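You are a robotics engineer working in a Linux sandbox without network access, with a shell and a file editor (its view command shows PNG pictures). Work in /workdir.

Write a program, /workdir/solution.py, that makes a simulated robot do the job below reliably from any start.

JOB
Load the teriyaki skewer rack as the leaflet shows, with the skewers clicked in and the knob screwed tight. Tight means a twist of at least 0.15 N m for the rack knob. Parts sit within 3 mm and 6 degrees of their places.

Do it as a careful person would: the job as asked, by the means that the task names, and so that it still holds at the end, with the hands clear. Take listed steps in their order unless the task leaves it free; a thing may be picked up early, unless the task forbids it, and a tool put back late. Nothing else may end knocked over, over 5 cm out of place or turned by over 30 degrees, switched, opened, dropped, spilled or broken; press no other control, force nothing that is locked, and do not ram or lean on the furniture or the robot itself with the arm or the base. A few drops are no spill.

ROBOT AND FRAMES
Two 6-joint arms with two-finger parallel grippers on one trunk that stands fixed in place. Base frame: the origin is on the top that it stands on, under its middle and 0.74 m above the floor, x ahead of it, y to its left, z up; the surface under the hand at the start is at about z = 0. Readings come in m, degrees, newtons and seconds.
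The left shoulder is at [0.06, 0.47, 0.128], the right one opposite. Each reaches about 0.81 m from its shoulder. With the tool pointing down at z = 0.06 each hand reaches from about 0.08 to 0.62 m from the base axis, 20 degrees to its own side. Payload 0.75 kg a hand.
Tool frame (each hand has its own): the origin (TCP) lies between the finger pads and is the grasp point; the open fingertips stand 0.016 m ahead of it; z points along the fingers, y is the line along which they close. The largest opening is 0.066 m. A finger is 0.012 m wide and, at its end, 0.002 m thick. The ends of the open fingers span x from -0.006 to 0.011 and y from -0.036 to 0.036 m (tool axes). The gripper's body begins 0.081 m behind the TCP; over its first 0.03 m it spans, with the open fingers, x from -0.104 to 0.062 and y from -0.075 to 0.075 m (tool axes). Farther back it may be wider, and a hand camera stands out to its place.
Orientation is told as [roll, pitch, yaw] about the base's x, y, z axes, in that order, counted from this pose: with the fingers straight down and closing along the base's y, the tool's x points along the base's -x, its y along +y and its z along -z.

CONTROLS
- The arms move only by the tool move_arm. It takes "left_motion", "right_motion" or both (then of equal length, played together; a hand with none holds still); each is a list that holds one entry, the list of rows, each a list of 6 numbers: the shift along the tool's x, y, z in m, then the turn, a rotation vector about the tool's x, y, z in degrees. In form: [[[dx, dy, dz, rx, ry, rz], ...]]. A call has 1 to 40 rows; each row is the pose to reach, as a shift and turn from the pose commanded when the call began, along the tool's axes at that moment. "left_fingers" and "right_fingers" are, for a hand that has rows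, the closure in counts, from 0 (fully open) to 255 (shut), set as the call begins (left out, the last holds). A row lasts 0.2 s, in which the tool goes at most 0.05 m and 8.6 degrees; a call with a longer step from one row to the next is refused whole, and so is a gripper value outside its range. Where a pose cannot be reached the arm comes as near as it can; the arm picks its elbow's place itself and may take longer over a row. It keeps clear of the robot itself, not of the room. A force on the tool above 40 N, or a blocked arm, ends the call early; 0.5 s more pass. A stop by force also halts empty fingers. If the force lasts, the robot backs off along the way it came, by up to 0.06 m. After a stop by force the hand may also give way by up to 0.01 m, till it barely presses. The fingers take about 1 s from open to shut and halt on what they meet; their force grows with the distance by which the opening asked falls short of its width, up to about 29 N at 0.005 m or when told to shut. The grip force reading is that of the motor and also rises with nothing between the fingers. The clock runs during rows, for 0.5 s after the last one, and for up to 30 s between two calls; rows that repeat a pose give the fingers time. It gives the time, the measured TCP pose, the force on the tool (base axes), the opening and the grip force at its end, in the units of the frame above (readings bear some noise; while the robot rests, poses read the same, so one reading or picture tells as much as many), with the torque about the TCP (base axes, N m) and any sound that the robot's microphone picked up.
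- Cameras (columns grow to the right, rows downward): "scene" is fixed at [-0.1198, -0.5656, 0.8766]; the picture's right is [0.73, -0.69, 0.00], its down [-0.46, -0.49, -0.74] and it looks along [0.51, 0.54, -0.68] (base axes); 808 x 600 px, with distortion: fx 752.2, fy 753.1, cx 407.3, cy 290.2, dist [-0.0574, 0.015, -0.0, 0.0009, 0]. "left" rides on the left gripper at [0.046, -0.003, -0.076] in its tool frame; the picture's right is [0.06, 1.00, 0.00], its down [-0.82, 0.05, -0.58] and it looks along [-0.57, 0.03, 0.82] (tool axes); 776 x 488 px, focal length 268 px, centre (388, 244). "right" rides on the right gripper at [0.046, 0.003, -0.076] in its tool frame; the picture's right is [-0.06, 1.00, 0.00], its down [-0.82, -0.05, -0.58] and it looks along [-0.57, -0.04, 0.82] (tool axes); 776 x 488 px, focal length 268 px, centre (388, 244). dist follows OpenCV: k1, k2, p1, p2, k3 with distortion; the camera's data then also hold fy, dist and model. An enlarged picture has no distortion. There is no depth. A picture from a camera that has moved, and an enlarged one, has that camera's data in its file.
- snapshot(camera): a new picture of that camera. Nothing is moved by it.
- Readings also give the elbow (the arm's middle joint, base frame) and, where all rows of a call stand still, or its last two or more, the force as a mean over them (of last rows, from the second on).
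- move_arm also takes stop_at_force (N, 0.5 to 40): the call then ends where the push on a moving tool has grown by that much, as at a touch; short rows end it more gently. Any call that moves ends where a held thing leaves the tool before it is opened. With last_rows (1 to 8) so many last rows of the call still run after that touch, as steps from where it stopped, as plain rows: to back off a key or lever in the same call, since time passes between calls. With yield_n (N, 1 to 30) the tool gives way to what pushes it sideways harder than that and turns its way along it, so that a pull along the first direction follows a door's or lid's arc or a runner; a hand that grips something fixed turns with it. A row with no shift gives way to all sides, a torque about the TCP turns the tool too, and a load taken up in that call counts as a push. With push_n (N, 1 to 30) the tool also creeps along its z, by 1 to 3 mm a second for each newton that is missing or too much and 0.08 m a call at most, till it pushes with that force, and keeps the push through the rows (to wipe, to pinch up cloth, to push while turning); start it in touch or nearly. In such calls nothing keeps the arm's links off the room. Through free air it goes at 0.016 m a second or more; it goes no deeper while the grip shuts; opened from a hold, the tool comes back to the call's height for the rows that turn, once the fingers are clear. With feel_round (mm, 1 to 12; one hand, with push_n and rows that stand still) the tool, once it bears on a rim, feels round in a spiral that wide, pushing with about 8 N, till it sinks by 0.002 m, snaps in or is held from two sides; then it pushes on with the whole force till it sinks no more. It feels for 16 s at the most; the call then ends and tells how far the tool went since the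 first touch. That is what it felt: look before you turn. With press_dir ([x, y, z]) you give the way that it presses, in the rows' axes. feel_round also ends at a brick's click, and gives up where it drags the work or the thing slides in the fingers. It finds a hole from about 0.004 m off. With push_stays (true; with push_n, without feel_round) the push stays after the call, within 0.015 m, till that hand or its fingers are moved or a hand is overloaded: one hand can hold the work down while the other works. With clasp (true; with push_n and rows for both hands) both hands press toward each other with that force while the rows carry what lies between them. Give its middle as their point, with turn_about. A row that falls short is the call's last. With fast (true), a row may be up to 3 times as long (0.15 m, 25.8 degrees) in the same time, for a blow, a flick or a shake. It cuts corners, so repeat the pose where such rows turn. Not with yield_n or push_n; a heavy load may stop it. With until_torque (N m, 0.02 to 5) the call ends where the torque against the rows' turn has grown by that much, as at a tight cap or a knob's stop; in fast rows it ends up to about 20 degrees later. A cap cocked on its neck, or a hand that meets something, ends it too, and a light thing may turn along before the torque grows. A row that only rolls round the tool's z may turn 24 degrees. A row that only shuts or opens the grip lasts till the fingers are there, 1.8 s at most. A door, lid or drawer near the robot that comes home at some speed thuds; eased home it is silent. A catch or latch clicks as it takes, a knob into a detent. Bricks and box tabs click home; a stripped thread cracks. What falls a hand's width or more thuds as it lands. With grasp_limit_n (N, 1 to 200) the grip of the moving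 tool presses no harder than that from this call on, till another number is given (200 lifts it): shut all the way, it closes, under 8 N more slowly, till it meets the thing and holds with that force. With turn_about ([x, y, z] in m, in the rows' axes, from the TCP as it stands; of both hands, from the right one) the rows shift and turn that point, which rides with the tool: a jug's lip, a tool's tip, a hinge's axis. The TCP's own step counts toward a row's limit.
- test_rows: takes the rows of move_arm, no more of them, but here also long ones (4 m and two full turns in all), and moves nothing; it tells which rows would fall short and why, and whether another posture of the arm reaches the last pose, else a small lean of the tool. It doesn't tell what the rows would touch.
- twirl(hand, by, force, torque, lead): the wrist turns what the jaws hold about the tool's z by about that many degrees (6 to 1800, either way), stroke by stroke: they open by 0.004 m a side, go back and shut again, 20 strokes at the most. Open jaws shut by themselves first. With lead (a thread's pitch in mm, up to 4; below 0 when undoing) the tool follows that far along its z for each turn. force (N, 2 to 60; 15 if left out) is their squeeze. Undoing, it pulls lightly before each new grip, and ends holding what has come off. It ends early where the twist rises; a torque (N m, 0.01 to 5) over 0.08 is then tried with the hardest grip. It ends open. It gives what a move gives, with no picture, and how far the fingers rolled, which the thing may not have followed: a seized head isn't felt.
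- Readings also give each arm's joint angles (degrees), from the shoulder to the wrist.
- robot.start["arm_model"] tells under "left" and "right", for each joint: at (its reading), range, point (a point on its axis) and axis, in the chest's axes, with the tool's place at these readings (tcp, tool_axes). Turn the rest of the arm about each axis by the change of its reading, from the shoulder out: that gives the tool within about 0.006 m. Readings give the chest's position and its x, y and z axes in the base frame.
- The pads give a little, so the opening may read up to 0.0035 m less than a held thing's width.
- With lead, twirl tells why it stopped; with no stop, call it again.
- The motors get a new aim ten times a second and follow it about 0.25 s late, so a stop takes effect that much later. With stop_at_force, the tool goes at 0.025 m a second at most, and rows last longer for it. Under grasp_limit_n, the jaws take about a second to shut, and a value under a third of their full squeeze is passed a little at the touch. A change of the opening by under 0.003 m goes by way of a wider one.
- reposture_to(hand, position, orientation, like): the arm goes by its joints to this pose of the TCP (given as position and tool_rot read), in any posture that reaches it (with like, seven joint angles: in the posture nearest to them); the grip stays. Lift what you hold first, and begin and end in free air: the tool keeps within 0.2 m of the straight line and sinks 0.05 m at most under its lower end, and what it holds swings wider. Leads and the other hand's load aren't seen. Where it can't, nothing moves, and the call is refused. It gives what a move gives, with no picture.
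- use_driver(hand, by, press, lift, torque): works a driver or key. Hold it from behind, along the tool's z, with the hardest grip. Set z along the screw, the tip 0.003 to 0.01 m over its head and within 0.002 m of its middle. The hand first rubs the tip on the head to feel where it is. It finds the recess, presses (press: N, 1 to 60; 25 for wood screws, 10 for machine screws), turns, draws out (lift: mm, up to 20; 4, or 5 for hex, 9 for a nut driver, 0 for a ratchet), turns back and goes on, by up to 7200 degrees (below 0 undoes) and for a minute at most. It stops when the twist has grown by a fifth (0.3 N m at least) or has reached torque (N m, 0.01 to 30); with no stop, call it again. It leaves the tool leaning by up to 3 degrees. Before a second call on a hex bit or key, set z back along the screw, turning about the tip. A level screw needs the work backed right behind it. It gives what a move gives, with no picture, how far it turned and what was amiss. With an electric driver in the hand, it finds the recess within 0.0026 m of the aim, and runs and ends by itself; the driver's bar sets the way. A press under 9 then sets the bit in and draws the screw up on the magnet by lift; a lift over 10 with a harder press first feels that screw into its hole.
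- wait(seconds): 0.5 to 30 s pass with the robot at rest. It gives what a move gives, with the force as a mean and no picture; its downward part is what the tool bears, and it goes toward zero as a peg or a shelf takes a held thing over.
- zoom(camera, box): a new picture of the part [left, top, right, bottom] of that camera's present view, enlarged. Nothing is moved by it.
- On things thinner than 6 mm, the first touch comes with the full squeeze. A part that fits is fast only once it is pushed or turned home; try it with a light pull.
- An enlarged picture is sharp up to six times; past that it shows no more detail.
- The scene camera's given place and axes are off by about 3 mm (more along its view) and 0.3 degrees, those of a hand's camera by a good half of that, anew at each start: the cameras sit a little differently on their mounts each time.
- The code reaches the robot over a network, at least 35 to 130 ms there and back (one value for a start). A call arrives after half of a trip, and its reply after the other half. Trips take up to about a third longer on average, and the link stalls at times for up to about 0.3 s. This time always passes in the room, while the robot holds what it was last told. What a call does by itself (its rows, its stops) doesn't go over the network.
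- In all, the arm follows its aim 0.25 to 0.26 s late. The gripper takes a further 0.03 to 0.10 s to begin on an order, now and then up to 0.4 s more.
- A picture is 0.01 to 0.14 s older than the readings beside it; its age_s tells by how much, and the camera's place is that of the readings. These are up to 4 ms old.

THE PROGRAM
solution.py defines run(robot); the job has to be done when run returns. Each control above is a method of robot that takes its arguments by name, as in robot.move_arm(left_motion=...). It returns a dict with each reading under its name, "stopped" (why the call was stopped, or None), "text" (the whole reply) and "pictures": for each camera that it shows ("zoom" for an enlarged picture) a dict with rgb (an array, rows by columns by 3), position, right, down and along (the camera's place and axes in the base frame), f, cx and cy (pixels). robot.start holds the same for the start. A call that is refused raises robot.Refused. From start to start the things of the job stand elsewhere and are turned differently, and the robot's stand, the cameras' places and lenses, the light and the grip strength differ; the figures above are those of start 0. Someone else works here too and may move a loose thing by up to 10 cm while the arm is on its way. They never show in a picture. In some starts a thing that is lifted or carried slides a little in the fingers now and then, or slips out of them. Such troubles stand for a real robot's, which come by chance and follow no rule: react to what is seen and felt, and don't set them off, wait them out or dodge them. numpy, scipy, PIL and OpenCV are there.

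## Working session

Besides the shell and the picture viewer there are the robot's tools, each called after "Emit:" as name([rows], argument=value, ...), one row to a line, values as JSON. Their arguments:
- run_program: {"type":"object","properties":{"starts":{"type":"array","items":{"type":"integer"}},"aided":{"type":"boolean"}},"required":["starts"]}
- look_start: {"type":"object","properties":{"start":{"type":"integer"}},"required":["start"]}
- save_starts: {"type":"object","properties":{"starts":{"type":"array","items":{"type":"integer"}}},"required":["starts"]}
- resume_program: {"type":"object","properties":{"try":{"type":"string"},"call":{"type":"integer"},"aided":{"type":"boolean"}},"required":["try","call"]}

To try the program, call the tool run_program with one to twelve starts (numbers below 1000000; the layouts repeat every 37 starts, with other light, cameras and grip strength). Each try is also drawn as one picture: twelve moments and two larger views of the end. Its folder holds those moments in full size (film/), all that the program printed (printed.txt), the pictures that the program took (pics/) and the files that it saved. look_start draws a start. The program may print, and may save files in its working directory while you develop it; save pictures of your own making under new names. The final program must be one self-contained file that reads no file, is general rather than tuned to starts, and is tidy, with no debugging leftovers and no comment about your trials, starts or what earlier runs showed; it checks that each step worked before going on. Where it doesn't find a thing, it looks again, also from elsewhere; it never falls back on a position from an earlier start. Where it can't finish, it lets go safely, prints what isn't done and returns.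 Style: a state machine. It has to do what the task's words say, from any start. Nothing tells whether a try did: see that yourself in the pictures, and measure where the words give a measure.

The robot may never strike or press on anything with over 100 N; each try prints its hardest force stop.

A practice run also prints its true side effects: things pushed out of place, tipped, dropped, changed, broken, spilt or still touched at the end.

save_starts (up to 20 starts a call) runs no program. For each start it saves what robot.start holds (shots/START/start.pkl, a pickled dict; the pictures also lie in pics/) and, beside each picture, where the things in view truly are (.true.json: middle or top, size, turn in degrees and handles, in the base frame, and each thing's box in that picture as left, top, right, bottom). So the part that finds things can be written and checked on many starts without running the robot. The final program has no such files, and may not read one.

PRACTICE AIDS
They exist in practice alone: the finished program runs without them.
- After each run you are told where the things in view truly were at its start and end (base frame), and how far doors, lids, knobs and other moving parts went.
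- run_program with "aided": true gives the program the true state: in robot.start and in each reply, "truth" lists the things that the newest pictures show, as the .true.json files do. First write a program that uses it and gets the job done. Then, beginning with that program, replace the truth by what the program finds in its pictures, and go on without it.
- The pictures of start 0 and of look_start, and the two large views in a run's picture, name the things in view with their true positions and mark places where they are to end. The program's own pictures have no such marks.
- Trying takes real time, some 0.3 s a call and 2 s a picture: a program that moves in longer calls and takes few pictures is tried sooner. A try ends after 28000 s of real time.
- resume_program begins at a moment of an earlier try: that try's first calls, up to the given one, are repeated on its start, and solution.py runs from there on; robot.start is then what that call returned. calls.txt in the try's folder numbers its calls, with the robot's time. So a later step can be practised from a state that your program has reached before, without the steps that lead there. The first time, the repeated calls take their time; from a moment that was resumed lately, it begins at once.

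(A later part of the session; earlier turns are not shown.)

```bash
cd /workdir/dev; sed -n 481,1000p p3_task.py
```

```text
            start = at_height(arm.tcp, TRAVEL_HEIGHT)
            tall = np.array([at_height(ball, TRAVEL_HEIGHT) for ball in self.balls() if ball[2] > 0.1])
            corners = [arm.above((start + goal) / 2 + [x, y, 0], axes)[0]
                       for x, y in itertools.product(np.linspace(-0.14, 0.14, 15), repeat=2)]
            arm.travel(max(corners, key=lambda corner: min(
                0.035, off_segment(tall, start, corner).min(), off_segment(tall, corner, goal).min())
                - 0.02 * (apart(start, corner) + apart(corner, goal))), axes, step=0.015)
        arm.travel(goal, axes, step=0.02)

    def let_go(self):
        arm = self.arm
        arm.grip(arm.gap + 0.016)
        self.held = None
        arm.move(arm.above(arm.tcp, arm.axes, min(arm.tcp[2] + 0.04, SURVEY_HEIGHT)), step=0.01, learn=0)
        arm.travel(arm.tcp, attitude(heading_of(arm.axes), np.clip(tilt_of(arm.axes), 0, 30)), step=0.02)

    def search_places(self):
        """Where to look and with which arm: first round the trouble, and from other places each time."""
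        rack, origin = self.rack, self.arm.tcp if self.troubled is None else self.troubled
        nearest, shift = self.arms_for(origin)[0], 0.025 * min(self.setbacks // 2, 2) * toward(137 * self.setbacks)
        places = [(arm, at_height(place, 0)) for arm in (self.left, self.right)
                  for place in SURVEYS[arm.side] + OUTSKIRTS[arm.side]]
        if rack.centre is not None:
            places += [(nearest, origin)] + [(self.left, 2.2 * rack.centre - 1.2 * seat) for seat in rack.seats]
        places.sort(key=lambda entry: apart(entry[1], origin) + 0.1 * (entry[0] is not nearest))
        return [(arm, place + shift) for arm, place in places]

    def on_pile(self):
        """Whether the piece that is due shows on its skewer."""
        mark = self.rack.pile_top(self.seat) + self.kind.height * UP
        for aside in (0.0, 0.05, -0.05):
            self.use(self.left).watch(mark, aside=aside)
            place, score = find(self.arm.look_closely(mark, 0.035), self.kind, mark, 0.006)
            note('pile', (place - mark) * 1e3, round(score, 2))
            if score > 0.2:
                return True
        return False

    def look_round(self, place, along=None):
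        """Views of a place from four sides, the clear ones first, or from both sides of a long thing."""
        arm, views = self.arm, []
        for angle in (90, -90, 180, 0) if along is None else along - arm.heading_to(place) + np.array([90, -90]):
            arm.watch(place, *0.075 * toward(angle)[:2])
            views.append(arm.look_closely(place, 0.05 if along is None else 0.1))
        return sorted(views, key=lambda view: sum(self.hidden(place + 0.012 * toward(angle), view)
                                                  for angle in range(0, 360, 60)))

    def take_up(self, axis, balls):
        """Lifts the part as it lies, if there is room. At need the fingers may brush what is low and loose."""
        arm = self.arm
        options = rescue_grasps(self.part, axis, arm.heading_to(self.part.mark))
        for slack, (grasp, position) in itertools.product((0, 0.002, 0.005), options):
            poses, opening = arm.descent(position, grasp.axes), self.kind.opening - 0.009 * (slack > 0)
            if arm.can_take(poses, opening, balls - np.outer(balls[:, 2] < 0.06, [0, 0, 0, slack])):
                note('rescue', np.array(grasp), 'spin', round(wrap(grasp.heading - arm.heading_to(position))), slack)
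                self.grasp = grasp
                arm.move(*poses[:-1], gap=opening, step=0.02)
                arm.come_down(position + 0.025 * UP, grasp.axes, tolerance=0.0015)
                arm.lower(position, grasp.axes, push=14)
                arm.look()  # note
                self.close_on_part()
                note('gripped', (arm.tcp - position) * 1e3, arm.gap, np.degrees(arm.joints))
                if arm.gap < min(self.kind.gaps[0], 0.01):
                    raise Setback(f"the fingers have missed the {self.kind.name}")
                arm.move((arm.tcp + 0.06 * UP, grasp.axes), step=0.006, learn=0)
                return True
        return False

    def draw_out(self, axis, balls):
        """Slides a piece that lies cramped in the tray to where there is room, with the shut fingers on its top."""
        arm, kind = self.arm, self.kind
        centre = self.part.mark - kind.height / 2 * axis
        top = centre + np.interp(abs(axis[2]), (0.8, 1), (0.9 * kind.radius, kind.height / 2)) * UP
        goal = self.rack.opening_near(top)
        if not kind.outline or apart(top, self.rack.centre) > TRAY.radius or apart(top, goal) < 0.005:
            return False
        inward = bearing(self.rack.centre - goal)
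        for beyond, tilt, veer, spin in itertools.product(
                (0.01, 0.005, 0), (20, 30, 10, 40, 50), (0, 15, -15, 30, -30), (0, 180, 90, -90)):
            axes = attitude(inward + veer, tilt, spin)
            corner = min(FINGERTIP_CORNERS @ axes.T, key=lambda corner: corner[2]) + beyond * unit(goal - top)
            start, end = top - corner, goal - corner
            poses = arm.descent(start, axes)
            if arm.can_take(poses + [(end, axes)], 0, balls - np.outer(balls[:, 2] < 0.06, [0, 0, 0, 0.005])):
                note('draw', top * 1e3, goal * 1e3, beyond, tilt, veer, spin)
                arm.move(*poses[:-1], gap=0, step=0.02)
                arm.come_down(start + 0.012 * UP, axes)
                arm.lower(start - 0.012 * UP, axes, push=8)
                arm.look()  # note
                arm.move((at_height(end, arm.tcp[2] - 0.003), axes), step=0.003, learn=0)
                note('drawn', (arm.tcp - end) * 1e3, arm.force)
                arm.look()  # note
                arm.move((arm.tcp + 0.06 * UP, axes), step=0.01, learn=0)
                return True
        return False

    def look_for_it(self, place):
        """The state that follows when the part has been left at a place."""
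        self.use(self.left)
        self.scan(place, 0.1, aside=0.03)
        self.troubled, self.unsearched = place, []
        return self.choose_part if self.none_missing() else self.search

    # ---- states

    def start(self):
        for arm in (self.left, self.right):
            arm.travel(arm.tcp, arm.axes, 0.3)
        return self.calibrate_arms

    def calibrate_arms(self):
        for arm in (self.right, self.left):
            if arm.errors.any():
                continue
            views = []
            for *position, tilt, spin, roll in TOURS[self.use(arm).side]:
                arm.move((position, attitude(arm.heading_to(position), tilt, spin, roll)))
                views.append(arm.look())
            points = calibrate(arm, views)
            if len(points) < 60:
                arm.errors = np.zeros_like(arm.errors)
                raise Setback("the camera shows too little to calibrate the arm")
            arm.cast, self.easel = colour_cast(views), easel_balls(points)
            note('easel', *self.easel[:1], *self.easel[-1:])
            note('calibrated', arm.side, arm.errors.tolist(), arm.cast.tolist())
            for place in SURVEYS[arm.side]:
                self.scan(place, 0.12)
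            self.laid_out = [part for part in self.sightings if not part.fallen]
        return self.sight_rack

    def sight_rack(self):
        if self.rack.centre is None:
            return self.search
        self.use(self.left)
        self.rack.sight()
        if self.rack.capped:
            return self.regrip_knob
        if self.none_missing():
            return self.choose_part
        return self.next_step() if self.kind in FOODS and self.on_pile() else self.search

    def search(self):
        """Looks for the rack or for missing parts. It goes on where it left off, if a find came to nothing."""
        rack_lost = self.rack.centre is None
        self.unsearched = self.unsearched or self.search_places()
        while self.unsearched:
            arm, place = self.unsearched.pop(0)
            self.use(arm)
            self.scan(place, 0.12)
            if rack_lost and self.rack.centre is not None:
                self.unsearched = []
                return self.sight_rack
            if not rack_lost and self.none_missing():
                return self.choose_part
        if rack_lost or not self.loose_parts():
            raise Setback(f"no {'rack' if rack_lost else self.kind.name} is to be seen")
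        self.setbacks += 1
        return self.choose_part

    def choose_part(self):
        if self.setbacks >= PATIENCE:
            return self.finish
        if not self.loose_parts():
            return self.search
        part = self.part = self.loose_parts()[0]
        self.grasp = None if part.fallen or (self.astray(part) and self.kind is not SKEWER) else self.plan_grasp()
        return self.approach if self.grasp else self.inspect

    def approach(self):
        """Makes sure that the part still stands there, and measures it from close by."""
        arm, grasp, expected = self.use(self.left), self.grasp, self.part
        note('grasp', arm.side, expected.mark * 1e3, grasp.tilt, round(grasp.heading - arm.heading_to(expected.mark)))
        self.take_on(expected)
        self.scan(expected.mark, 0.085 if self.kind is SPIDER else 0.045, aside=0.04 * (self.kind is SKEWER))
        there = [part for part in self.loose_parts() if apart(part.mark, expected.mark) < 0.03 and not part.fallen]
        if not there:
            self.doubted.append(expected.mark)
            raise Setback(f"the {self.kind.name} is not where it was")
        if abs(wrap(there[0].yaw - expected.yaw, 120)) > 8:
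            raise Setback(f"the {self.kind.name} has been turned")
        self.take_on(there[0])
        viewpoints, views = grasp.viewpoints(self.part.mark), []
        arm.travel(*viewpoints[0], gap=self.kind.opening)
        for pose in viewpoints:
            arm.move(pose)
            views.append(arm.look_closely(self.part.mark, 0.032))
        mark, axis = stance(self.kind, views, self.part.mark, [])
        if self.kind is SKEWER and not self.setbacks:
            level = at_height(mark, self.rack.centre[2] + SKEWER.level - TRAY.level)
            mark = np.mean([find(view, SKEWER, level, 0.006)[0] for view in views], axis=0)
        if axis[2] < 1:
            return self.inspect
        self.part = self.part._replace(mark=mark)
        return self.pick

    def pick(self):
        arm, grasp, mark = self.arm, self.grasp, self.part.mark
        arm.move(grasp.pose(mark, 0.05), learn=0.5)
        arm.come_down(*grasp.pose(mark))
        note('at grasp', (arm.tcp - grasp.pose(mark)[0]) * 1e3, arm.force)
        self.close_on_part()
        if not self.holding():
            raise Setback(f"the fingers have missed the {self.kind.name}")
        if self.kind is SKEWER and apart(mark, self.rack.seats[self.seat]) < 0.006:
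            arm.lower(arm.tcp - 0.02 * UP, grasp.axes, push=22)
            self.let_go()
            return self.check_skewer
        _, shift, score = self.look_at_held()
        if score > 0.25 and (self.kind in FOODS or np.linalg.norm(shift) < 0.004):
            self.held = self.held + shift
        arm.move((arm.tcp + 0.045 * UP, grasp.axes), step=0.006, learn=0)
        return {SKEWER: self.seat_skewer, SPIDER: self.seat_spider, KNOB: self.seat_knob}.get(self.kind, self.thread)

    def inspect(self):
        """Looks from several sides at a part that has fallen or lies out of the way, and takes it up."""
        part, marks = self.part, []
        flat = self.kind is SKEWER and part.fallen
        self.take_on(part)
        for arm in map(self.use, self.arms_for(part.mark)):
            views = self.look_round(part.mark + 0.06 * toward(part.yaw), part.yaw) if flat else self.look_round(part.mark)
            try:
                mark, axis = flat_stance(views, part) if flat else stance(self.kind, views, part.mark, self.rack.hiders())
            except Setback:
                break
            note('stance', arm.side, mark * 1e3, axis)
            marks.append(mark)
            self.part, balls = part._replace(mark=mark), self.balls(*CLUTTER) + np.r_[mark - marks[0], 0]
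            if self.take_up(axis, balls):
                return self.put_down
            if self.draw_out(axis, balls):
                self.setbacks += 1
                return self.look_for_it(self.rack.opening_near(mark))
        self.doubted.append(part.mark)
        return self.choose_part if self.none_missing() else self.search

    def put_down(self):
        """Sets the held part on a free spot, as nearly upright as the wrist allows."""
        arm, grasp, balls = self.arm, self.grasp, self.balls(*CLUTTER)
        self.setbacks += 1
        for share, spot, spin in itertools.product((1, 0.7, 0), self.free_spots(), SPINS):
            heading = arm.heading_to(spot) + spin
            carried, axes = attitude(heading, grasp.tilt), attitude(heading, grasp.tilt + share * grasp.lean)
            position = spot + max(0.024, grasp.hold + self.kind.height) * UP
            lowest = at_height(spot, max(position[2] - 0.016, arm.least_height(axes)))
            position[2] = max(position[2], lowest[2])
            poses = [arm.above(spot, axes), (position + 0.06 * UP, axes), (position, axes)]
            if arm.can_take(arm.route(spot, carried) + poses, arm.gap + 0.016, balls):
                note('put', spot * 1e3, spin, share)
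                self.carry(spot, carried)
                arm.move(*poses[:-1], step=0.02)
                resting = np.clip(self.tcp_for(spot + self.kind.height * UP, axes)[2], lowest[2], position[2])
                with contextlib.suppress(Setback):
                    arm.come_down(position + 0.018 * UP, axes, tolerance=0.003)
                    if not arm.lower(at_height(spot, resting), axes, push=8):
                        arm.lower(lowest, axes, push=4.5)
                arm.look()  # note
                note('set down', (arm.tcp - position) * 1e3, np.degrees(arm.joints))
                self.let_go()
                self.laid_out.append(Sighting(self.kind, spot + self.kind.height * UP))
                return self.look_for_it(spot)
        self.carry(self.part.mark - grasp.axes @ self.held, grasp.axes)
        arm.lower(self.part.mark - grasp.axes @ self.held, grasp.axes)
        self.let_go()
        raise Setback(f"there is no free spot for the {self.kind.name}")

    def seat_skewer(self):
        arm, rack = self.arm, self.rack
        for _ in range(3):
            axes, _ = self.delivery()
            self.carry(self.tcp_for(rack.seats[self.seat], axes), axes)
            socket, score = find(self.confirm_hold([rack.seats[self.seat]]), SOCKET, rack.seats[self.seat], 0.005)
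            note('socket', (socket - rack.seats[self.seat]) * 1e3, round(score, 2))
            if score < 0.25:
                rack.follow(arm.look())
                continue
            position = self.tcp_for(socket, axes)
            arm.come_down(position + 0.036 * UP, axes, tolerance=0.003)
            if arm.probe(position + SKEWER.height * UP, axes, 0.009, 0.002, 7) and not arm.heard_snap():
                arm.lower(position - 0.022 * UP, axes, push=22)
            note('in socket', (arm.tcp - position) * 1e3, arm.force)
            if arm.heard_snap():
                self.let_go()
                return self.check_skewer
        raise Setback("the skewer does not click in")

    def check_skewer(self):
        state = self.next_step()
        self.rack.sight_rods()
        return state

    def thread(self):
        """Passes a piece over the skewer's tip and takes it as far down as the hand has room."""
        arm, kind = self.arm, self.kind
        tip = self.rack.seats[self.seat] + ROD_LENGTH * UP
        axes, lowest = self.delivery()
        self.carry(self.tcp_for(tip, axes), axes)
        self.confirm_hold()
        foot, top = tip - 0.055 * UP, tip - 0.025 * UP
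        found = find_rod(arm.look_closely([foot, top], 0.012), foot, top, (0.003, 0.003))
        note('rod ahead', (found[0] - foot) * 1e3, (found[1] - top) * 1e3, round(found[2], 2))
        if found[2] < 0.25:
            raise Setback("the rack has been moved")
        entry = self.tcp_for(tip + kind.height * UP, axes)
        if not arm.probe(entry, axes, 0.008, 0.0025, 7):
            raise Setback("the piece does not pass the tip")
        for z in np.linspace(arm.tcp[2], lowest, 5)[1:]:
            arm.move((at_height(entry, z), axes), step=0.005, learn=0)
            note('  down', (arm.tcp - at_height(entry, z)) * 1e3, arm.force)
            if arm.tcp[2] > z + 0.004:
                break
        self.let_go()
        return self.check_pile

    def check_pile(self):
        if not self.on_pile():
            raise Setback(f"the {self.kind.name} is not on its skewer")
        return self.next_step()

    def seat_spider(self):
        """Turns the spider's eyelets over the skewers' tips and lets it down on the stud."""
        arm, rack = self.arm, self.rack
        hub = rack.stud + HUB_TOP * UP
        yaw = rack.yaw + np.mean(wrap(bearing((rack.seats - rack.stud).T) - SEAT_BEARINGS - rack.yaw))
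        axes, _ = self.delivery()
        for _ in range(2):
            self.carry(hub, axes)
            self.confirm_hold()
            view = arm.look()
            rack.check_place(view)
            hanging = view.tcp + view.tool_axes @ self.held
            spokes, score = find_spokes(view, hanging)
            if score < 0.22:
                raise Setback("the spider hangs askew")
            hanging, lean = fit_spider(view, hanging, spokes)
            self.held = (hanging - view.tcp) @ view.tool_axes
            axes = turn(UP * np.radians(wrap(yaw - spokes, 120))) @ lean.T @ view.tool_axes
            note('spokes', wrap(yaw - spokes, 120), score, self.held * 1e3, np.degrees(turn_vector(lean)))
            position = self.tcp_for(hub, axes)
            if arm.probe(position + 0.0285 * UP, axes, 0.016, 0.0012, 9):
                arm.lower(position - 0.01 * UP, axes)
            note('spider', (arm.tcp - position) * 1e3, arm.force)
            if arm.tcp[2] < position[2] + 0.006:
                self.let_go()
                return self.check_spider
        raise Setback("the spider does not go down")

    def check_spider(self):
        self.rack.braced = True
        state = self.next_step()
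        self.rack.sight_hub()
        return state

    def seat_knob(self):
        """Sights the hub past the held knob, feels how high the stud is, then lets it into the knob's hole."""
        arm, rack = self.arm, self.rack
        hub, heading = rack.stud + HUB_TOP * UP, arm.heading_to(rack.stud)
        axes = attitude(heading, self.grasp.tilt)
        self.carry(hub + 0.02 * toward(heading), axes)
        if find(self.confirm_hold([hub]), SPIDER, hub, 0.0035)[1] < 0.18:
            raise Setback("the rack has been moved")
        entry = self.tcp_for(rack.stud + (STUD_TOP + KNOB.height) * UP, axes)
        beside = entry + 0.006 * axes[:, 1]
        arm.come_down(beside + 0.007 * UP, axes)
        arm.lower(beside - 0.009 * UP, axes, push=9)
        note('stud felt', (arm.tcp - entry) * 1e3)
        rack.capped, self.twists, self.turned = True, [WRIST_FRICTION] * 8, 0
        if not arm.probe(at_height(entry, arm.tcp[2]), axes, 0.0038, 0.0012, 14):
            rack.capped = False
            raise Setback("the knob does not find the stud")
        rack.stud = at_height(arm.tcp + arm.axes @ (self.held * [1, 0, 1]), rack.stud[2])
        return self.turn_knob

    def stroke(self):
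        """The first and last heading of a tightening stroke, as wide as the reach allows."""
        position = at_height(self.rack.stud, TRAVEL_HEIGHT)
        radial = self.left.heading_to(position)
        half = max(spin for spin in range(0, 151, 10)
                   if spin == 0 or self.left.reaches(position, attitude(radial + spin, self.grasp.tilt)))
        return radial + half, radial - half

    def is_tight(self):
        """The twist has to pass the mark by far twice, or by less several times, since its reading is coarse."""
        return np.clip(np.array(self.twists) - np.median(self.twists) - TIGHT, 0, 0.1).sum() > 0.19

    def turn_knob(self):
        """One stroke: in long steps while the knob runs free, in short ones near its seat and once it bites."""
        arm, rack, (first, last) = self.arm, self.rack, self.stroke()
        starting = not self.turned and abs(wrap(heading_of(arm.axes) - first)) > 10
        if starting:
            first = (first + last) / 2
        heading, gap, short_steps = first, arm.gap, 0
        while heading > last and arm.gap > gap - 0.0012 and not self.is_tight():
            step = min(4 if short_steps > 0 else 75 if self.turned < THREAD - 200 else 12, heading - last)
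            heading, self.turned, short_steps = heading - step, self.turned + step, short_steps - 1
            position = at_height(rack.stud, arm.tcp[2] - (0.002 if self.turned < 600 else step / 360 * PITCH))
            try:
                arm.move((position, attitude(heading, self.grasp.tilt)), learn=0, until_torque=0.28)
            except Setback:
                heading, short_steps = heading + wrap(heading_of(arm.axes) - heading), 6
            rack.stud = rack.stud + step / 300 * at_height(arm.tcp - rack.stud, 0)
            self.twists.append(arm.reply["left_ft_torque"][2])
            note('twist', self.turned, round(self.twists[-1] - np.median(self.twists), 2), (arm.tcp - rack.stud) * 1e3, arm.force, arm.gap)
            if self.twists[-1] > np.median(self.twists) + 0.07:
                short_steps = max(short_steps, 2)
        if self.is_tight() and starting:
            self.swing(2 * first - last)
            rack.capped = False
            raise Setback("the knob is cocked on the stud")
        return self.check_knob if self.is_tight() else self.regrip_knob

    def swing(self, end):
        """Turns the hand about the stud to a heading, the way that the wrist has open."""
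        arm = self.arm
        position = at_height(self.rack.stud, arm.tcp[2])
        start = arm.heading_to(position) + wrap(heading_of(arm.axes) - arm.heading_to(position))
        arm.move(*[(position, attitude(heading, self.grasp.tilt)) for heading in np.linspace(start, end, 4)[1:]])

    def regrip_knob(self):
        arm, (first, last) = self.arm, self.stroke()
        rise = max(THREAD - self.turned, 0) / 360 * PITCH
        position = self.rack.stud + (HUB_TOP + rise + KNOB.height + KNOB.hold) * UP
        axes = attitude(first, self.grasp.tilt)
        arm.grip(KNOB.opening)
        if arm.tcp[2] < position[2] + 0.01:
            self.swing(first)
        else:
            arm.travel(position, axes)
        arm.come_down(position, axes, tolerance=0.0018)
        arm.grip(0)
        if not KNOB.gaps[0] < arm.gap < KNOB.gaps[1] or self.turned > 3600 * (self.setbacks + 1):
            raise Setback("the knob does not come tight")
        return self.turn_knob

    def check_knob(self):
        self.arm.grip(0)
        self.let_go()
        if self.rack.sight_hub() > 0.004:
            raise Setback("the knob is not down on the spider")
        return self.next_step()

    def next_step(self):
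        kind, seat = self.steps.pop(0)
        if seat is not None:
            self.rack.loads[seat].append(kind)
        self.setbacks, self.doubted, self.unsearched = 0, [], []
        return self.choose_part if self.steps else self.finish

    def recover(self):
        """Sets down what is still held; then the rack and the parts are sighted afresh."""
        self.troubled, self.unsearched = self.arm.tcp, []
        if self.held is not None and not self.rack.capped:
            self.arm.grip(0)
            if self.arm.gap > min(self.kind.gaps[0], 0.01) and self.setbacks < PATIENCE + 2:
                self.put_down()
        self.let_go()
        return self.calibrate_arms if self.setbacks < PATIENCE else self.finish

    def finish(self):
        self.park()
        return None


def run(robot):
    job = Job(robot)
    state = job.start
    while state and job.setbacks < PATIENCE + 3:
        try:
            state = state()
        except (Setback, robot.Refused) as trouble:
            print(f"{state.__name__}: {trouble}")
            job.setbacks += 1
            state = job.recover
    if job.steps:
        print("Not done:", ", ".join(kind.name for kind, _ in job.steps))
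```

```bash
cd /workdir/dev; cat p1_arm.py
```

```text
"""Loads the teriyaki skewer rack: skewers, five layers of food, top spider, knob."""
import contextlib
import itertools
from typing import NamedTuple

import cv2
import numpy as np
from scipy import ndimage
from scipy.linalg import block_diag
from scipy.optimize import least_squares
from scipy.spatial.transform import Rotation

UP = np.array([0.0, 0.0, 1.0])
TOOL_DOWN = np.diag([-1.0, 1.0, -1.0])
FULL_GAP = 0.066
FINGERTIP_CORNERS = np.array([[-0.006, 0, 0.016], [0.011, 0, 0.016]])
TRAVEL_HEIGHT = 0.235


class Setback(Exception):
    """A step did not work out and has to be begun again."""


# ---------------------------------------------------------------- geometry

def turn(vector):
    return cv2.Rodrigues(np.asarray(vector, float))[0]


def turn_vector(matrix):
    return Rotation.from_matrix(matrix).as_rotvec()


def attitude(heading, tilt=0.0, spin=0.0, roll=0.0):
    """Tool axes: fingers down, leaning along the heading by tilt, across it by roll."""
    lean = Rotation.from_euler("ZXY", [heading, roll, -tilt], degrees=True).as_matrix()
    return lean @ turn(UP * np.radians(spin)) @ TOOL_DOWN


def unit(vector):
    return vector / np.linalg.norm(vector, axis=-1, keepdims=True)


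def toward(degrees):
    angle = np.radians(degrees)
    return np.stack([np.cos(angle), np.sin(angle), 0.0 * angle], axis=-1)


def bearing(vector):
    return np.degrees(np.arctan2(vector[1], vector[0]))


def heading_of(axes):
    return bearing(axes[:, 1]) - 90


def tilt_of(axes):
    return np.degrees(np.arctan2(-axes[2, 0], -axes[2, 2]))


def wrap(degrees, period=360.0):
    return (degrees + period / 2) % period - period / 2


def at_height(point, z):
    return np.array([point[0], point[1], z])


def apart(a, b):
    """Distance in plan."""
    return float(np.hypot(a[0] - b[0], a[1] - b[1]))


def off_segment(points, start, end):
    """Distance of points from a line segment."""
    span = end - start
    part = np.clip((points - start) @ span / (span @ span + 1e-12), 0, 1)
    return np.linalg.norm(points - start - np.outer(part, span), axis=1)


def camera_pose(picture):
    axes = np.array([picture["right"], picture["down"], picture["along"]]).T
    return np.array(picture["position"]), turn(turn_vector(axes))


class View:
    """A picture together with the pose of the camera that took it."""

    def __init__(self, picture, arm):
        self.rgb, self.cast, self.joints = np.asarray(picture["rgb"]), arm.cast, arm.joints
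        self.focal = picture["f"]
        self.centre = np.array([picture["cx"], picture["cy"]]) - 0.5
        self.size = np.array(self.rgb.shape[1::-1])
        self.place((arm.tcp, arm.axes), arm.mount(arm.errors))

    def place(self, tool, mount):
        self.tcp, self.tool_axes = tool
        self.eye = self.tcp + self.tool_axes @ mount[0]
        self.axes = self.tool_axes @ mount[1]

    def project(self, points):
        local = (np.asarray(points) - self.eye) @ self.axes
        return local[..., :2] / np.maximum(local[..., 2:], 1e-3) * self.focal + self.centre

    def holds(self, pixels):
        return ((pixels > 1) & (pixels < self.size - 2)).all(axis=-1)


# -------------------------------------------------------------------- arms

class Arm:
    """One arm, moved in true coordinates through its calibrated joint offsets."""

    STICTION = np.radians([0.28, 0.22, 0.5, 0.17, 0.1, 0.3])
    STICTION_BY_LOAD = np.array([0, 0.41, 0, 0, 0.3, 0])
    SOFTNESS = np.array([[0, 0, 0], [3.3, 1.7, 1.3], [0, 2.3, 0], [0, 0, 2.05], [0, 0, 2.05], [0, 0, 0]])
    SPAN = 0.592            # from the shoulder to the wrist, at the most
    BENDS = (0.35, 2.08)    # of the wrist, between its lock and its end
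    STIFFNESS = 2300.0      # N/m, downward, with the hand over the rack
    FINGER_BOXES = np.array([[[-min(14 - 0.31 * z, 28), 0, z - 6], [min(16 - 0.27 * z, 28), min(11 - 0.46 * z, 28), z]]
                             for z in range(16, -73, -6)]) / 1000
    BODY_BOXES = np.array([[[-34, 0, -110], [34, 77, -73]], [[0, 0, -95], [63, 12, -70]],
                           [[-116, 0, -200], [30, 30, -92]]]) / 1000

    def __init__(self, robot, side):
        self.robot, self.side = robot, side
        sign = 1.0 if side == "left" else -1.0
        self.shoulder = np.array([0.06, 0.47 * sign, 0.128])
        self.joint_signs = np.array([-sign, 1, 1, -sign, 1, -sign])
        self.errors = np.zeros(15)
        self.read(robot.start)
        eye, axes = camera_pose(robot.start["pictures"][side])
        self.told_mount = (eye - self.tcp) @ self.axes, self.axes.T @ axes
        self.nominal_mount = np.array([0.0464, -0.0028 * sign, -0.0761]), self.told_mount[1]
        self.bias = np.zeros(6)
        self.command = self.command_for(self.joints)
        self.cast = np.ones(3)

    def chain(self, joints):
        """TCP, tool axes, and a point on each joint's axis with that axis."""
        links = ([0, 0, 0], [0.06, 0, 0.3], [0, 0, 0.3], [0, 0, 0], [0, 0, 0], [0, 0, 0.1997])
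        point, frame, points, axes = self.shoulder, np.eye(3), [], []
        for angle, index, link in zip(joints, (2, 1, 1, 2, 1, 2), links):
            points.append(point)
            axes.append(frame[:, index])
            frame = frame @ turn(np.eye(3)[index] * angle)
            point = point + frame @ link
        return point, frame, np.array(points), np.array(axes)

    def solve(self, position, axes, seed):
        joints = np.array(seed)
        for _ in range(40):
            tcp, frame, points, hinges = self.chain(joints)
            miss = np.r_[position - tcp, turn_vector(axes @ frame.T)]
            if np.abs(miss).max() < 1e-6:
                break
            jacobian = np.r_[np.cross(hinges, tcp - points).T, hinges.T]
            step = np.linalg.solve(jacobian.T @ jacobian + 1e-5 * np.eye(6), jacobian.T @ miss)
            joints += step * min(1.0, 0.4 / np.abs(step).max())
        return joints

    def joint_error(self, joints, errors):
        """Zero offsets plus the bending of shoulder, elbow and wrist under the arm's weight."""
        tcp, _, points, hinges = self.chain(joints)
        lever = np.einsum("ij,ij->i", hinges, np.cross((points[4] + tcp) / 2 - points, -UP))
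        error = errors[:6].copy()
        error[[1, 2, 4]] += lever[[1, 2, 4]] * errors[12:15]
        return error

    def true_pose(self, joints, errors):
        return self.chain(joints + self.joint_error(joints, errors))[:2]

    def mount(self, errors):
        return self.nominal_mount[0] + errors[6:9], turn(errors[9:12]) @ self.nominal_mount[1]

    def joints_for(self, position, axes, seed):
        true = self.solve(position, axes, seed)
        return true - self.joint_error(true, self.errors)

    def read(self, reply):
        side = self.side
        axes = Rotation.from_euler("xyz", reply[side + "_tool_rot"], degrees=True).as_matrix() @ TOOL_DOWN
        coarse = np.radians(np.delete(reply[side + "_joint angles"], 2)) * self.joint_signs
        self.joints = self.solve(np.array(reply[side + "_position"]), axes, coarse)
        self.tcp, self.axes = self.true_pose(self.joints, self.errors)
        self.gap = reply[side + "_finger_gap"]
        self.force = np.array(reply.get(side + "_mean force", reply[side + "_wrist_force"]))
        self.reply = reply

    def command_for(self, joints, lead=0.0):
        """The command that holds these joints up; a lead of +-1 also overcomes their friction."""
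        tcp, _, points, hinges = self.chain(joints)
        levers = hinges @ np.cross(np.diff([points[1], points[2], points[4], tcp], axis=0), UP).T
        sag = np.radians((self.SOFTNESS * levers).sum(axis=1))
        return joints + sag + self.bias + lead * (self.STICTION + self.STICTION_BY_LOAD * np.abs(sag))

    def rows(self, commands):
        origin, frame = self.chain(self.command)[:2]
        return {self.side + "_motion": [[
            np.r_[(pose[0] - origin) @ frame, np.degrees(turn_vector(frame.T @ pose[1]))].tolist()
            for pose in map(self.chain, commands)]]}

    def play(self, commands, gap=None, **options):
        if gap is not None:
            options[self.side + "_fingers"] = int(round(255 * (1 - min(gap / FULL_GAP, 1))))
        for first in range(0, len(commands), 40):
            batch = commands[first:first + 40]
            self.read(self.robot.move_arm(**self.rows(batch), **options))
            self.command = batch[-1]
            if self.reply["stopped"] or "out of reach" in self.reply["text"]:
                self.bias = np.zeros(6)
                self.command = self.joints if self.reply["stopped"] else self.command_for(self.joints)
                raise Setback(self.reply["stopped"] or "the arm fell short")

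    def way(self, poses, step=0.03):
        """Joint values from here along straight lines through true poses."""
        way = [self.joints]
        for position, axes in poses:
            origin, frame = self.true_pose(way[-1], self.errors)
            swing = turn_vector(frame.T @ axes)
            count = int(max(np.linalg.norm(position - origin) / step, np.degrees(np.linalg.norm(swing)) / 6.5)) + 1
            for part in np.arange(1, count + 1) / count:
                way.append(self.joints_for(origin + part * (position - origin), frame @ turn(part * swing), way[-1]))
        return way

    def move(self, *poses, step=0.03, learn=0.3, **options):
        """Goes through true poses and learns a share of the miss that is left at the end."""
        way = self.way(poses, step)
        lead, commands = np.zeros(6), [self.command_for(self.joints)] if len(way) > 3 else []
        for before, joints in zip(way, way[1:]):
            lead = np.clip(lead + 5 * (joints - before) / self.STICTION, -1, 1)
            commands.append(self.command_for(joints, lead))
        self.play(commands + commands[-1:], **options)
        self.bias += learn * np.clip(way[-1] - self.joints, -0.02, 0.02)

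    def heading_to(self, place):
        return bearing(place - self.shoulder)

    def wrist_for(self, position, axes):
        """How far the wrist is from the shoulder in a pose, how far from its upright axis, and how much it bends."""
        wrist = position - 0.2 * axes[:, 2] - self.shoulder
        span = np.linalg.norm(wrist)
        slope = np.arcsin(wrist[2] / span) - np.arccos(min(span / 0.6 - 0.006 / span, 1))
        forearm = np.cos(slope) * toward(bearing(wrist)) + np.sin(slope) * UP
        return span, wrist @ toward(self.heading_to(position)), np.arccos(np.clip(forearm @ axes[:, 2], -1, 1))

    def reaches(self, position, axes):
        span, radius, bend = self.wrist_for(position, axes)
        return span < self.SPAN and radius > 0.075 and self.BENDS[0] < bend < self.BENDS[1]

    def above(self, place, axes, height=TRAVEL_HEIGHT):
        """The pose at a height over a place, tilted outward and drawn in as far as the wrist and the reach demand."""
        position, outward = at_height(place, height), toward(self.heading_to(place))
        for _ in range(150):
            span, _, bend = self.wrist_for(position, axes)
            if bend >= self.BENDS[1]:
                axes = turn(0.03 * np.cross(outward, UP)) @ axes
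            elif span >= self.SPAN:
                position = position - 0.004 * outward
            else:
                break
        return position, axes

    def route(self, place, axes, height=TRAVEL_HEIGHT):
        """Poses that rise clear of everything and go over a place, turning the wrist the way that is open."""
        start, end = self.above(self.tcp, self.axes), self.above(place, axes, height)
        poses = [start] if self.tcp[2] < TRAVEL_HEIGHT - 0.008 else []
        spins = [wrap(heading_of(frame) - self.heading_to(position)) for position, frame in (start, end)]
        leans = [turn(-UP * np.radians(heading_of(frame))) @ frame for _, frame in (start, end)]
        for part in np.linspace(0, 1, int(np.ptp(spins) / 40) + 2)[1:-1]:
            position = start[0] + part * (end[0] - start[0])
            heading = self.heading_to(position) + np.interp(part, (0, 1), spins)
            lean = leans[0] @ turn(part * turn_vector(leans[0].T @ leans[1]))
            poses.append(self.above(position, turn(UP * np.radians(heading)) @ lean, position[2]))
        return poses + [end]

    def descent(self, position, axes):
        """The route to a pose, which it comes down on from straight above."""
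        return self.route(position, axes) + [(position + 0.06 * UP, axes), (position, axes)]

    def travel(self, place, axes, height=TRAVEL_HEIGHT, **options):
        self.move(*self.route(place, axes, height), **options)

    def watch(self, place, ahead=0.0, aside=0.0, height=TRAVEL_HEIGHT):
        """Points the open hand at a place from over it, or from as near as the reach allows."""
        heading = self.heading_to(place)
        for ahead in ahead + np.array(sorted(np.arange(-0.4, 0.2, 0.005), key=abs)):
            position = at_height(place + ahead * toward(heading) + aside * toward(heading + 90), height)
            tilt, roll = -np.degrees(np.arctan2([ahead, aside], height - place[2] + 0.04))
            if self.reaches(position, attitude(heading, tilt, roll=roll)):
                break
        self.travel(position, attitude(heading, tilt, roll=roll), height, gap=FULL_GAP)

    def has_room(self, position, axes, gap, balls, margin=0.003):
        """Whether the hand is clear of balls given as rows of x, y, z, radius."""
        local = (balls[:, :3] - position) @ axes
        local[:, 1] = np.abs(local[:, 1])
        boxes = np.r_[self.FINGER_BOXES + [0, gap / 2, 0], self.BODY_BOXES]
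        outside = np.maximum(boxes[:, 0, None] - local, local - boxes[:, 1, None]).clip(0)
        return (np.linalg.norm(outside, axis=-1) - balls[:, 3]).min() > margin

    def least_height(self, axes):
        """How low the TCP can go before the gripper's body comes near to the table or a plate."""
        return 0.016 - (self.BODY_BOXES * axes[2]).min(axis=1).sum(axis=1).min()

    def can_take(self, poses, gap, balls):
        """Whether the arm can go through the poses, clear of the balls, of the wrist's lock and of the robot."""
        if not all(self.reaches(*pose) and self.has_room(*pose, gap, balls) for pose in poses[::-1]):
            return False
        position, axes = poses[-1]
        way = self.way(poses + [(position - 0.006 * UP - 0.006 * toward(self.heading_to(position)), axes)])
        for joints in way[len(self.way(poses[:1])):-1]:
            points = self.chain(joints)[2]
            if (not 0.25 < joints[4] < 2.16 or np.abs(joints[[3, 5]]).max() > 2.95
                    or (off_segment(balls[:, :3], points[2], points[4]) - balls[:, 3]).min() < 0.045
                    or not self.has_room(*self.true_pose(joints, self.errors), gap, balls, 0.001)):
                return False
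        commands = [self.command_for(joints) for joints in way[::-1 - len(way) // 41][::-1]]
        return self.side + " hand would fall short" not in self.robot.test_rows(**self.rows(commands))

    def come_down(self, position, axes, tolerance=0.0012):
        """Arrives from above in short steps, so that friction drags the same way all along."""
        for _ in range(4):
            for rise in (0.012, 0.006, 0.002):
                self.move((position + rise * UP, axes), step=0.012, learn=0.5)
                if self.force[2] > 15:
                    raise Setback("the hand has met something")
            for _ in range(3):
                if self.tcp[2] > position[2] + 0.0007:
                    self.move((position, axes), learn=0.4)
            if apart(self.tcp, position) < tolerance and abs(self.tcp[2] - position[2]) < 0.0015:
                return

    def lower(self, position, axes, push=11.0):
        """Sinks toward a pose in short steps; ends early, and says so, if the tool bears or something snaps in."""
        lags = []  # note
        for z in np.linspace(self.tcp[2], position[2], int(abs(self.tcp[2] - position[2]) / 0.0022) + 2)[1:]:
            self.move((at_height(position, z), axes), learn=0)
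            lags.append('%.1f/%.0f' % ((self.tcp[2] - z) * 1e3, self.force[2]))  # note
            if max(self.force[2], self.STIFFNESS * (self.tcp[2] - z)) > push or self.heard_snap():
                note('lags', *lags)
                return True
        note('lags', *lags)
        return False

    def heard_snap(self):
        return "snap" in self.reply["text"]

    def probe(self, entry, axes, depth, spacing, tries):
        """Lets the held part down at an entry, then ever farther round it, until it goes in by the depth."""
        for count in range(tries):
            place = entry + spacing * np.sqrt(count) * toward(137.5 * count)
            self.come_down(place + 0.005 * UP, axes, tolerance=0.0009)
            self.lower(place - (depth + 0.007) * UP, axes)
            note('probe', count, (self.tcp - entry) * 1e3, self.force)
            if self.tcp[2] < entry[2] - depth or self.heard_snap():
                return True
        return False

    def grip(self, gap, **options):
        """Sets the fingers and waits until they have come to rest."""
        with contextlib.suppress(Setback):
            self.play([self.command_for(self.joints)], gap, **options)
        for _ in range(4):
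            before = self.gap
            self.read(self.robot.wait(seconds=0.5))
            if abs(self.gap - before) < 0.0005:
                return

    def view_of(self, picture):
        """Places a picture by the pose that comes with it, since the arm creeps after a move."""
        eye, axes = camera_pose(picture)
        axes = axes @ self.told_mount[1].T
        self.joints = self.solve(eye - axes @ self.told_mount[0], axes, self.joints)
        self.tcp, self.axes = self.true_pose(self.joints, self.errors)
        return View(picture, self)

    def look(self):
        return self.view_of(self.robot.snapshot(camera=self.side)["pictures"][self.side])

    def look_closely(self, points, margin):
        """An enlarged picture that holds the points with a margin (m) around them."""
        whole = View(self.robot.start["pictures"][self.side], self)
        offsets = margin * np.r_[np.eye(3), -np.eye(3)] @ whole.axes.T
        pixels = whole.project(np.reshape(points, (-1, 1, 3)) + offsets).reshape(-1, 2)
        low, high = pixels.min(axis=0), pixels.max(axis=0)
        half = whole.size / 2 * np.clip(((high - low) / whole.size).max(), 1 / 6, 1.0)
        middle = np.clip((low + high) / 2, half, whole.size - half)
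        box = [int(round(edge)) for edge in np.r_[middle - half, middle + half]]
        return self.view_of(self.robot.zoom(camera=self.side, box=box)["pictures"]["zoom"])


# ------------------------------------------------------------- calibration

def find_features(view):
    """SIFT features of the picture's stereographic map, which turning the camera leaves alike."""
    scale, half = 2.4 * view.focal, np.array([345, 260])

    def flat(mapped):
        radial = (mapped - half) / scale
        return 2 * radial / (1 - (radial ** 2).sum(axis=-1, keepdims=True))

    grid = np.dstack(np.meshgrid(np.arange(2 * half[0]), np.arange(2 * half[1])))
    source = (flat(grid) * view.focal + view.centre).astype(np.float32)
    grey = cv2.remap(cv2.cvtColor(view.rgb, cv2.COLOR_RGB2GRAY), source, None, cv2.INTER_CUBIC)
    inside = ((source > 8) & (source < view.size - 8)).all(axis=-1).astype(np.uint8)
    sift = cv2.SIFT_create(1500, contrastThreshold=0.015, enable_precise_upscale=True)
    keys, descriptors = sift.detectAndCompute(grey, inside)
    return flat(np.array([key.pt for key in keys]).reshape(-1, 2)), descriptors


def find_tracks(views):
    """Features seen in three views or more, each as a list of (view index, image direction)."""
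    features = [find_features(view) for view in views]
    parent = {}

    def root(node):
        while parent.setdefault(node, node) != node:
            node = parent[node]
        return node

    for i, j in itertools.combinations(range(len(views)), 2):
        (here, first), (there, second) = features[i], features[j]
        if min(len(here), len(there)) < 20:
            continue
        pairs = np.array([(best.queryIdx, best.trainIdx) for best, other in cv2.BFMatcher().knnMatch(first, second, k=2)
                          if best.distance < 0.75 * other.distance
                          and np.abs(here[best.queryIdx] - there[best.trainIdx]).max() > 0.01])
        if len(pairs) < 20:
            continue
        fits = cv2.findEssentialMat(here[pairs[:, 0]], there[pairs[:, 1]], np.eye(3),
                                    cv2.USAC_ACCURATE, 0.999, 1 / views[i].focal)[1]
        if fits is not None and fits.sum() >= 15:
            for a, b in pairs[fits[:, 0] > 0]:
                parent[root((i, a))] = root((j, b))
    groups = {}
    for node in list(parent):
        groups.setdefault(root(node), []).append(node)
    return [[(i, features[i][0][k]) for i, k in group] for group in groups.values()
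            if len({i for i, _ in group}) == len(group) >= 3]


def meet(eyes, rays):
    """The point nearest to all the rays, and how firmly they fix it."""
    across = np.eye(3) - np.einsum("ki,kj->kij", rays, rays)
    total = across.sum(axis=0) + 1e-9 * np.eye(3)
    return np.linalg.solve(total, np.einsum("kij,kj->i", across, eyes)), np.linalg.eigvalsh(total)[0]


def calibrate(arm, views):
    """Bundle adjustment of the arm's errors; returns a point for each sighting that agrees with the result."""
    points, sightings = [], []
    for track in find_tracks(views):
        eyes = np.array([views[i].eye for i, _ in track])
        rays = np.array([unit(views[i].axes @ np.r_[seen, 1.0]) for i, seen in track])
        point, firmness = meet(eyes, rays)
        if firmness > 0.01 and ((point - eyes) * rays).sum(axis=1).min() > 0.08:
            sightings += [(i, len(points), seen) for i, seen in track]
            points.append(point)
    if len(points) < 30:
        return []
    points = np.array(points)
    view_of, point_of, seen = (np.array(column) for column in zip(*sightings))
    count, size = len(views), len(arm.errors)
    spread = np.r_[0.001, 0.008, 0.008, 0.06, 0.03, 0.06, [0.002] * 3, [0.005] * 3, 0.01, 0.01, 0.02,
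                   np.tile([0.00015] * 3 + [0.0007] * 3, count)]
    state = np.r_[arm.errors, np.zeros(6 * count)]

    def cameras(values):
        for view, slack in zip(views, values[size:].reshape(-1, 6)):
            tcp, axes = arm.true_pose(view.joints, values)
            view.place((tcp + slack[:3], turn(slack[3:]) @ axes), arm.mount(values))
        return np.array([view.eye for view in views]), np.array([view.axes for view in views])

    def gather(index, values, length):
        total = np.zeros((length,) + values.shape[1:])
        np.add.at(total, index, values)
        return total

    for step in range(20):
        eyes, axes = cameras(state)
        if step % 10 == 0:
            nudged = [cameras(state + 1e-5 * nudge) for nudge in np.eye(len(state))]
            by_state = np.array([np.c_[e - eyes, turn_vector(a @ axes.transpose(0, 2, 1))].ravel()
                                 for e, a in nudged]).T / 1e-5
        offset = points[point_of] - eyes[view_of]
        local = np.einsum("kij,ki->kj", axes[view_of], offset)
        miss = (local[:, :2] / local[:, 2:] - seen) * views[0].focal
        by_local = np.concatenate([np.tile(np.eye(2), (len(local), 1, 1)), -local[:, :2, None] / local[:, 2:, None]], 2)
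        by_point = views[0].focal / local[:, 2:, None] * by_local @ axes[view_of].transpose(0, 2, 1)
        by_camera = np.concatenate([-by_point, np.cross(by_point, offset[:, None])], axis=2)
        weight = (10 / (1 + (miss ** 2).sum(axis=1) / max(0.5, 10 * 0.7 ** step) ** 2))[:, None, None]
        point_t, camera_t = weight * by_point.transpose(0, 2, 1), weight * by_camera.transpose(0, 2, 1)
        inverse = np.linalg.inv(gather(point_of, point_t @ by_point, len(points)) + 100 * np.eye(3))
        point_slope = gather(point_of, point_t @ miss[..., None], len(points))
        mixed = np.zeros((len(points), count, 6, 3))
        mixed[point_of, view_of] = camera_t @ by_point
        mixed = mixed.reshape(len(points), -1, 3)
        reduced = (block_diag(*gather(view_of, camera_t @ by_camera, count))
                   - np.tensordot(mixed @ inverse, mixed, ([0, 2], [0, 2])))
        slope = (gather(view_of, camera_t @ miss[..., None], count).ravel()
                 - (mixed @ inverse @ point_slope).sum(axis=0).ravel())
        change = -np.linalg.solve(by_state.T @ reduced @ by_state + np.diag(spread ** -2),
                                  by_state.T @ slope + state / spread ** 2)
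        points -= (inverse @ (point_slope + (by_state @ change @ mixed)[..., None]))[..., 0]
        state += change
    cameras(state)
    arm.errors = state[:size]
    arm.read(arm.reply)
    return points[point_of[np.linalg.norm(miss, axis=1) < 0.8]]
```

```bash
cd /workdir/dev; cat d_log.py; cat o.sh; cat t38.py; cat ed.py
```

```text
import pickle, time, builtins, sys, traceback, io
np.set_printoptions(precision=2,suppress=True,linewidth=200)
_out=open('out.txt','w')
class Log:
    me=None
    def __init__(s,robot):
        s.r=robot; s.start=robot.start; s.Refused=robot.Refused; s.n=0; Log.me=s; s.clock=0
        s.f=open('log.pkl','wb'); s.put('start',{},robot.start,0)
    def put(s,name,kw,rep,dt):
        d={k:v for k,v in rep.items() if k!='pictures'}
        d['pictures']={c:{k:v for k,v in p.items() if k!='rgb'} for c,p in rep.get('pictures',{}).items()}
        pickle.dump((s.n,name,kw,d,dt),s.f); s.f.flush(); s.n+=1; s.clock=rep.get('clock',s.clock); s.truth=rep.get('truth')
        if name not in('zoom','snapshot','test_rows','start'):
            x=[l for l in rep['text'].split('\n') if not l.startswith(('left_','right_','chest','clock','stops so far','left joints allow','right joints allow'))]
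            if x or rep['stopped']: note('  >>',name,rep['stopped'],x)
    def __getattr__(s,name):
        def f(**kw):
            t=time.time(); rep=getattr(s.r,name)(**kw); s.put(name,kw,rep,time.time()-t); return rep
        return f
def note(*a): builtins.print('[%d]'%(Log.me.n-1),*a,file=_out,flush=True)
def print(*a): note('!!',*a); builtins.print(*a)
_vf=open('views.pkl','wb')
def _wrap(fn):
    def g(self,*a,**k):
        v=fn(self,*a,**k); d=dict(v.__dict__); d.pop('rgb'); d['n']=Log.me.n-1; d['side']=self.side; d['errors']=self.errors; d['gap']=self.gap;d['nominal']=self.nominal_mount
        d['by']=sys._getframe(1).f_code.co_name; d['args']=a; d['kind']=_now[0]; d['state']=_now[1]
        T=Log.me.truth
        if T and d['by']=='look_round':
            t=min([t for t in T if 'centre' in t],key=lambda t:np.linalg.norm(t['centre']-a[0]));note('   truth',t['name'],np.array(t['centre'])*1e3,'tilt',t.get('tilt'))
        if T and d['by'] in('look_at_held','thread','take_up','draw_out','put_down'):
            t=min([t for t in T if 'centre' in t],key=lambda t:np.linalg.norm(t['centre']-self.tcp));note('   truth',t['name'],np.array(t['centre'])*1e3,(t['centre']-self.tcp)@attitude(bearing(self.axes[:,1])-90)*1e3,'tilt',t.get('tilt'),'yaw',round(wrap(t['yaw']-bearing(self.axes[:,1]))))
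        pickle.dump(d,_vf); _vf.flush(); return v
    return g
Arm.look=_wrap(Arm.look); Arm.look_closely=_wrap(Arm.look_closely)
_now=['','']
def _state(job):
    r=job.rack
    return dict(arms={a.side:dict(errors=a.errors.tolist(),cast=a.cast.tolist(),bias=a.bias.tolist(),command=a.command.tolist(),told=[m.tolist() for m in a.told_mount]) for a in (job.left,job.right)},
        arm=job.arm.side,left=len(job.steps),**{k:[(s.kind.name,s.mark.tolist(),float(s.yaw),bool(s.fallen)) for s in getattr(job,k)] for k in('sightings','laid_out')},
        rack=dict(centre=r.centre.tolist(),seats=r.seats.tolist(),stud=r.stud.tolist()),yaw=float(r.yaw),easel=np.round(job.easel,4).tolist())
def _restore(job,S):
    K={k.name:k for k in PARTS}
    for a in (job.left,job.right):
        d=S['arms'][a.side]
        for k in ('errors','cast','bias','command'): setattr(a,k,np.array(d[k]))
        a.told_mount=tuple(np.array(m) for m in d['told']); a.nominal_mount=a.nominal_mount[0],a.told_mount[1]; a.read(a.reply)
    job.arm=getattr(job,S['arm'])
    while len(job.steps)>S['left']: job.next_step()
    job.rack.braced=S['left']<2
    for k in('sightings','laid_out'): setattr(job,k,[Sighting(K[n],np.array(m),y,f) for n,m,y,f in S[k]])
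    for k,v in S['rack'].items(): setattr(job.rack,k,np.array(v))
    job.rack.yaw=S['yaw']; job.easel=list(np.array(S['easel']))
RESUME=None; STOP_AT=0; HOOK=None
def run(robot):
    if 'left_position' not in robot.start: robot.start.update(robot.wait(seconds=.5))
    robot=Log(robot)
    for c in ('left','right'):
        if c not in robot.start['pictures']: robot.start['pictures'][c]=robot.snapshot(camera=c)['pictures'][c]
    job=Job(robot); state=job.start; t0=time.time(); sf=open('states.txt','w')
    if RESUME: _restore(job,RESUME); state=job.choose_part
    if HOOK: state=HOOK(job) or state
    while state and job.setbacks<PATIENCE+3:
        _now[:]=job.kind.name if job.steps else '',state.__name__
        if state.__name__=='choose_part':
            note('=====',len(job.steps),_now[0],job.seat,'setbacks',job.setbacks,'clock',robot.clock,'real',round(time.time()-t0))
            builtins.print(robot.n-1,_state(job),file=sf,flush=True)
            if len(job.steps)<=STOP_AT: break
        if state.__name__ in('search','inspect','put_down','recover','sight_rack'): note('--',state.__name__)
        try: state=state()
        except (Setback,robot.Refused) as trouble:
            print(f"{state.__name__}: {trouble}"); job.setbacks+=1; state=job.recover
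        except Exception:
            note('!! EXC',traceback.format_exc().replace('\n',' | ')[-600:]); job.setbacks+=3; state=job.recover
    note('END',len(job.steps),'clock',robot.clock,'real',round(time.time()-t0))
#!/bin/bash
# o.sh run n0 n1 [extra exclude regex]
awk -v a=$2 -v b=$3 '{n=substr($1,2)+0; if(n>=a&&n<=b)print}' /workdir/runs/$1/out.txt | sed -E 's/(, )?"(left|right) joints allow[^"]*"(, )?//; s/hand out of reach, approached as far as the arm can//' | grep -vE "None \[\]|   down \[|rod [012]|seat [012]|measure rack|${4:-zzzz}" | sed 's/  */ /g' | cut -c1-${W:-190} | head -${H:-70}
import glob,re,collections,numpy as np
np.set_printoptions(precision=1,suppress=True,linewidth=200)
D=collections.defaultdict(list);P=collections.defaultdict(list);W=collections.defaultdict(list)
for r in sorted(glob.glob('/workdir/runs/03[23]*')):
    kind=None;prev='';last=None
    for l in open(r+'/out.txt'):
        m=re.search(r'===== \d+ (\w+)',l)
        if m: kind=m.group(1)
        m=re.match(r'\[(\d+)\] held \[(.*?)\] \[(.*?)\]',l)
        if m and 'at grasp' in prev: D[kind].append((round(np.linalg.norm(np.array(m[3].split(),float)),1),r[15:].replace('_start','/')+':'+m[1]))
        m=re.match(r'\[(\d+)\] probe (\d+) \[(.*?)\]',l)
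        if m: P[kind].append(float(m[3].split()[2]))
        m=re.match(r'\[(\d+)\] +down \[(.*?)\]',l)
        if m and float(m[2].split()[2])>4: W[kind].append(r[15:].replace('_start','/')+':'+m[1]+'/%d'%(cnt))
        cnt=cnt+1 if m else 1
        if 'truth' not in l: prev=l
for k in ('chicken','mushroom','pineapple','broccoli'):
    print(k,len(D[k]),np.percentile([d[0] for d in D[k]],(50,90)),[(float(a),b) for a,b in sorted(D[k])[-3:]]);print('   probes',np.sort([p for p in P[k] if p>-12.5]),'blocked',W[k])
import sys
class F:
    def __init__(s,fn): s.fn=fn; s.t=open(fn).read()
    def rep(s,a,b):
        assert s.t.count(a)==1,(s.t.count(a),a); s.t=s.t.replace(a,b); return s
    def span(s,a,b,new):
        assert s.t.count(a)==1,(s.t.count(a),a)
        i=s.t.index(a); j=s.t.index(b,i+1); s.t=s.t[:i]+new+s.t[j:]; return s
    def __enter__(s): return s
    def __exit__(s,e,*a):
        if e is None: open(s.fn,'w').write(s.t)
```

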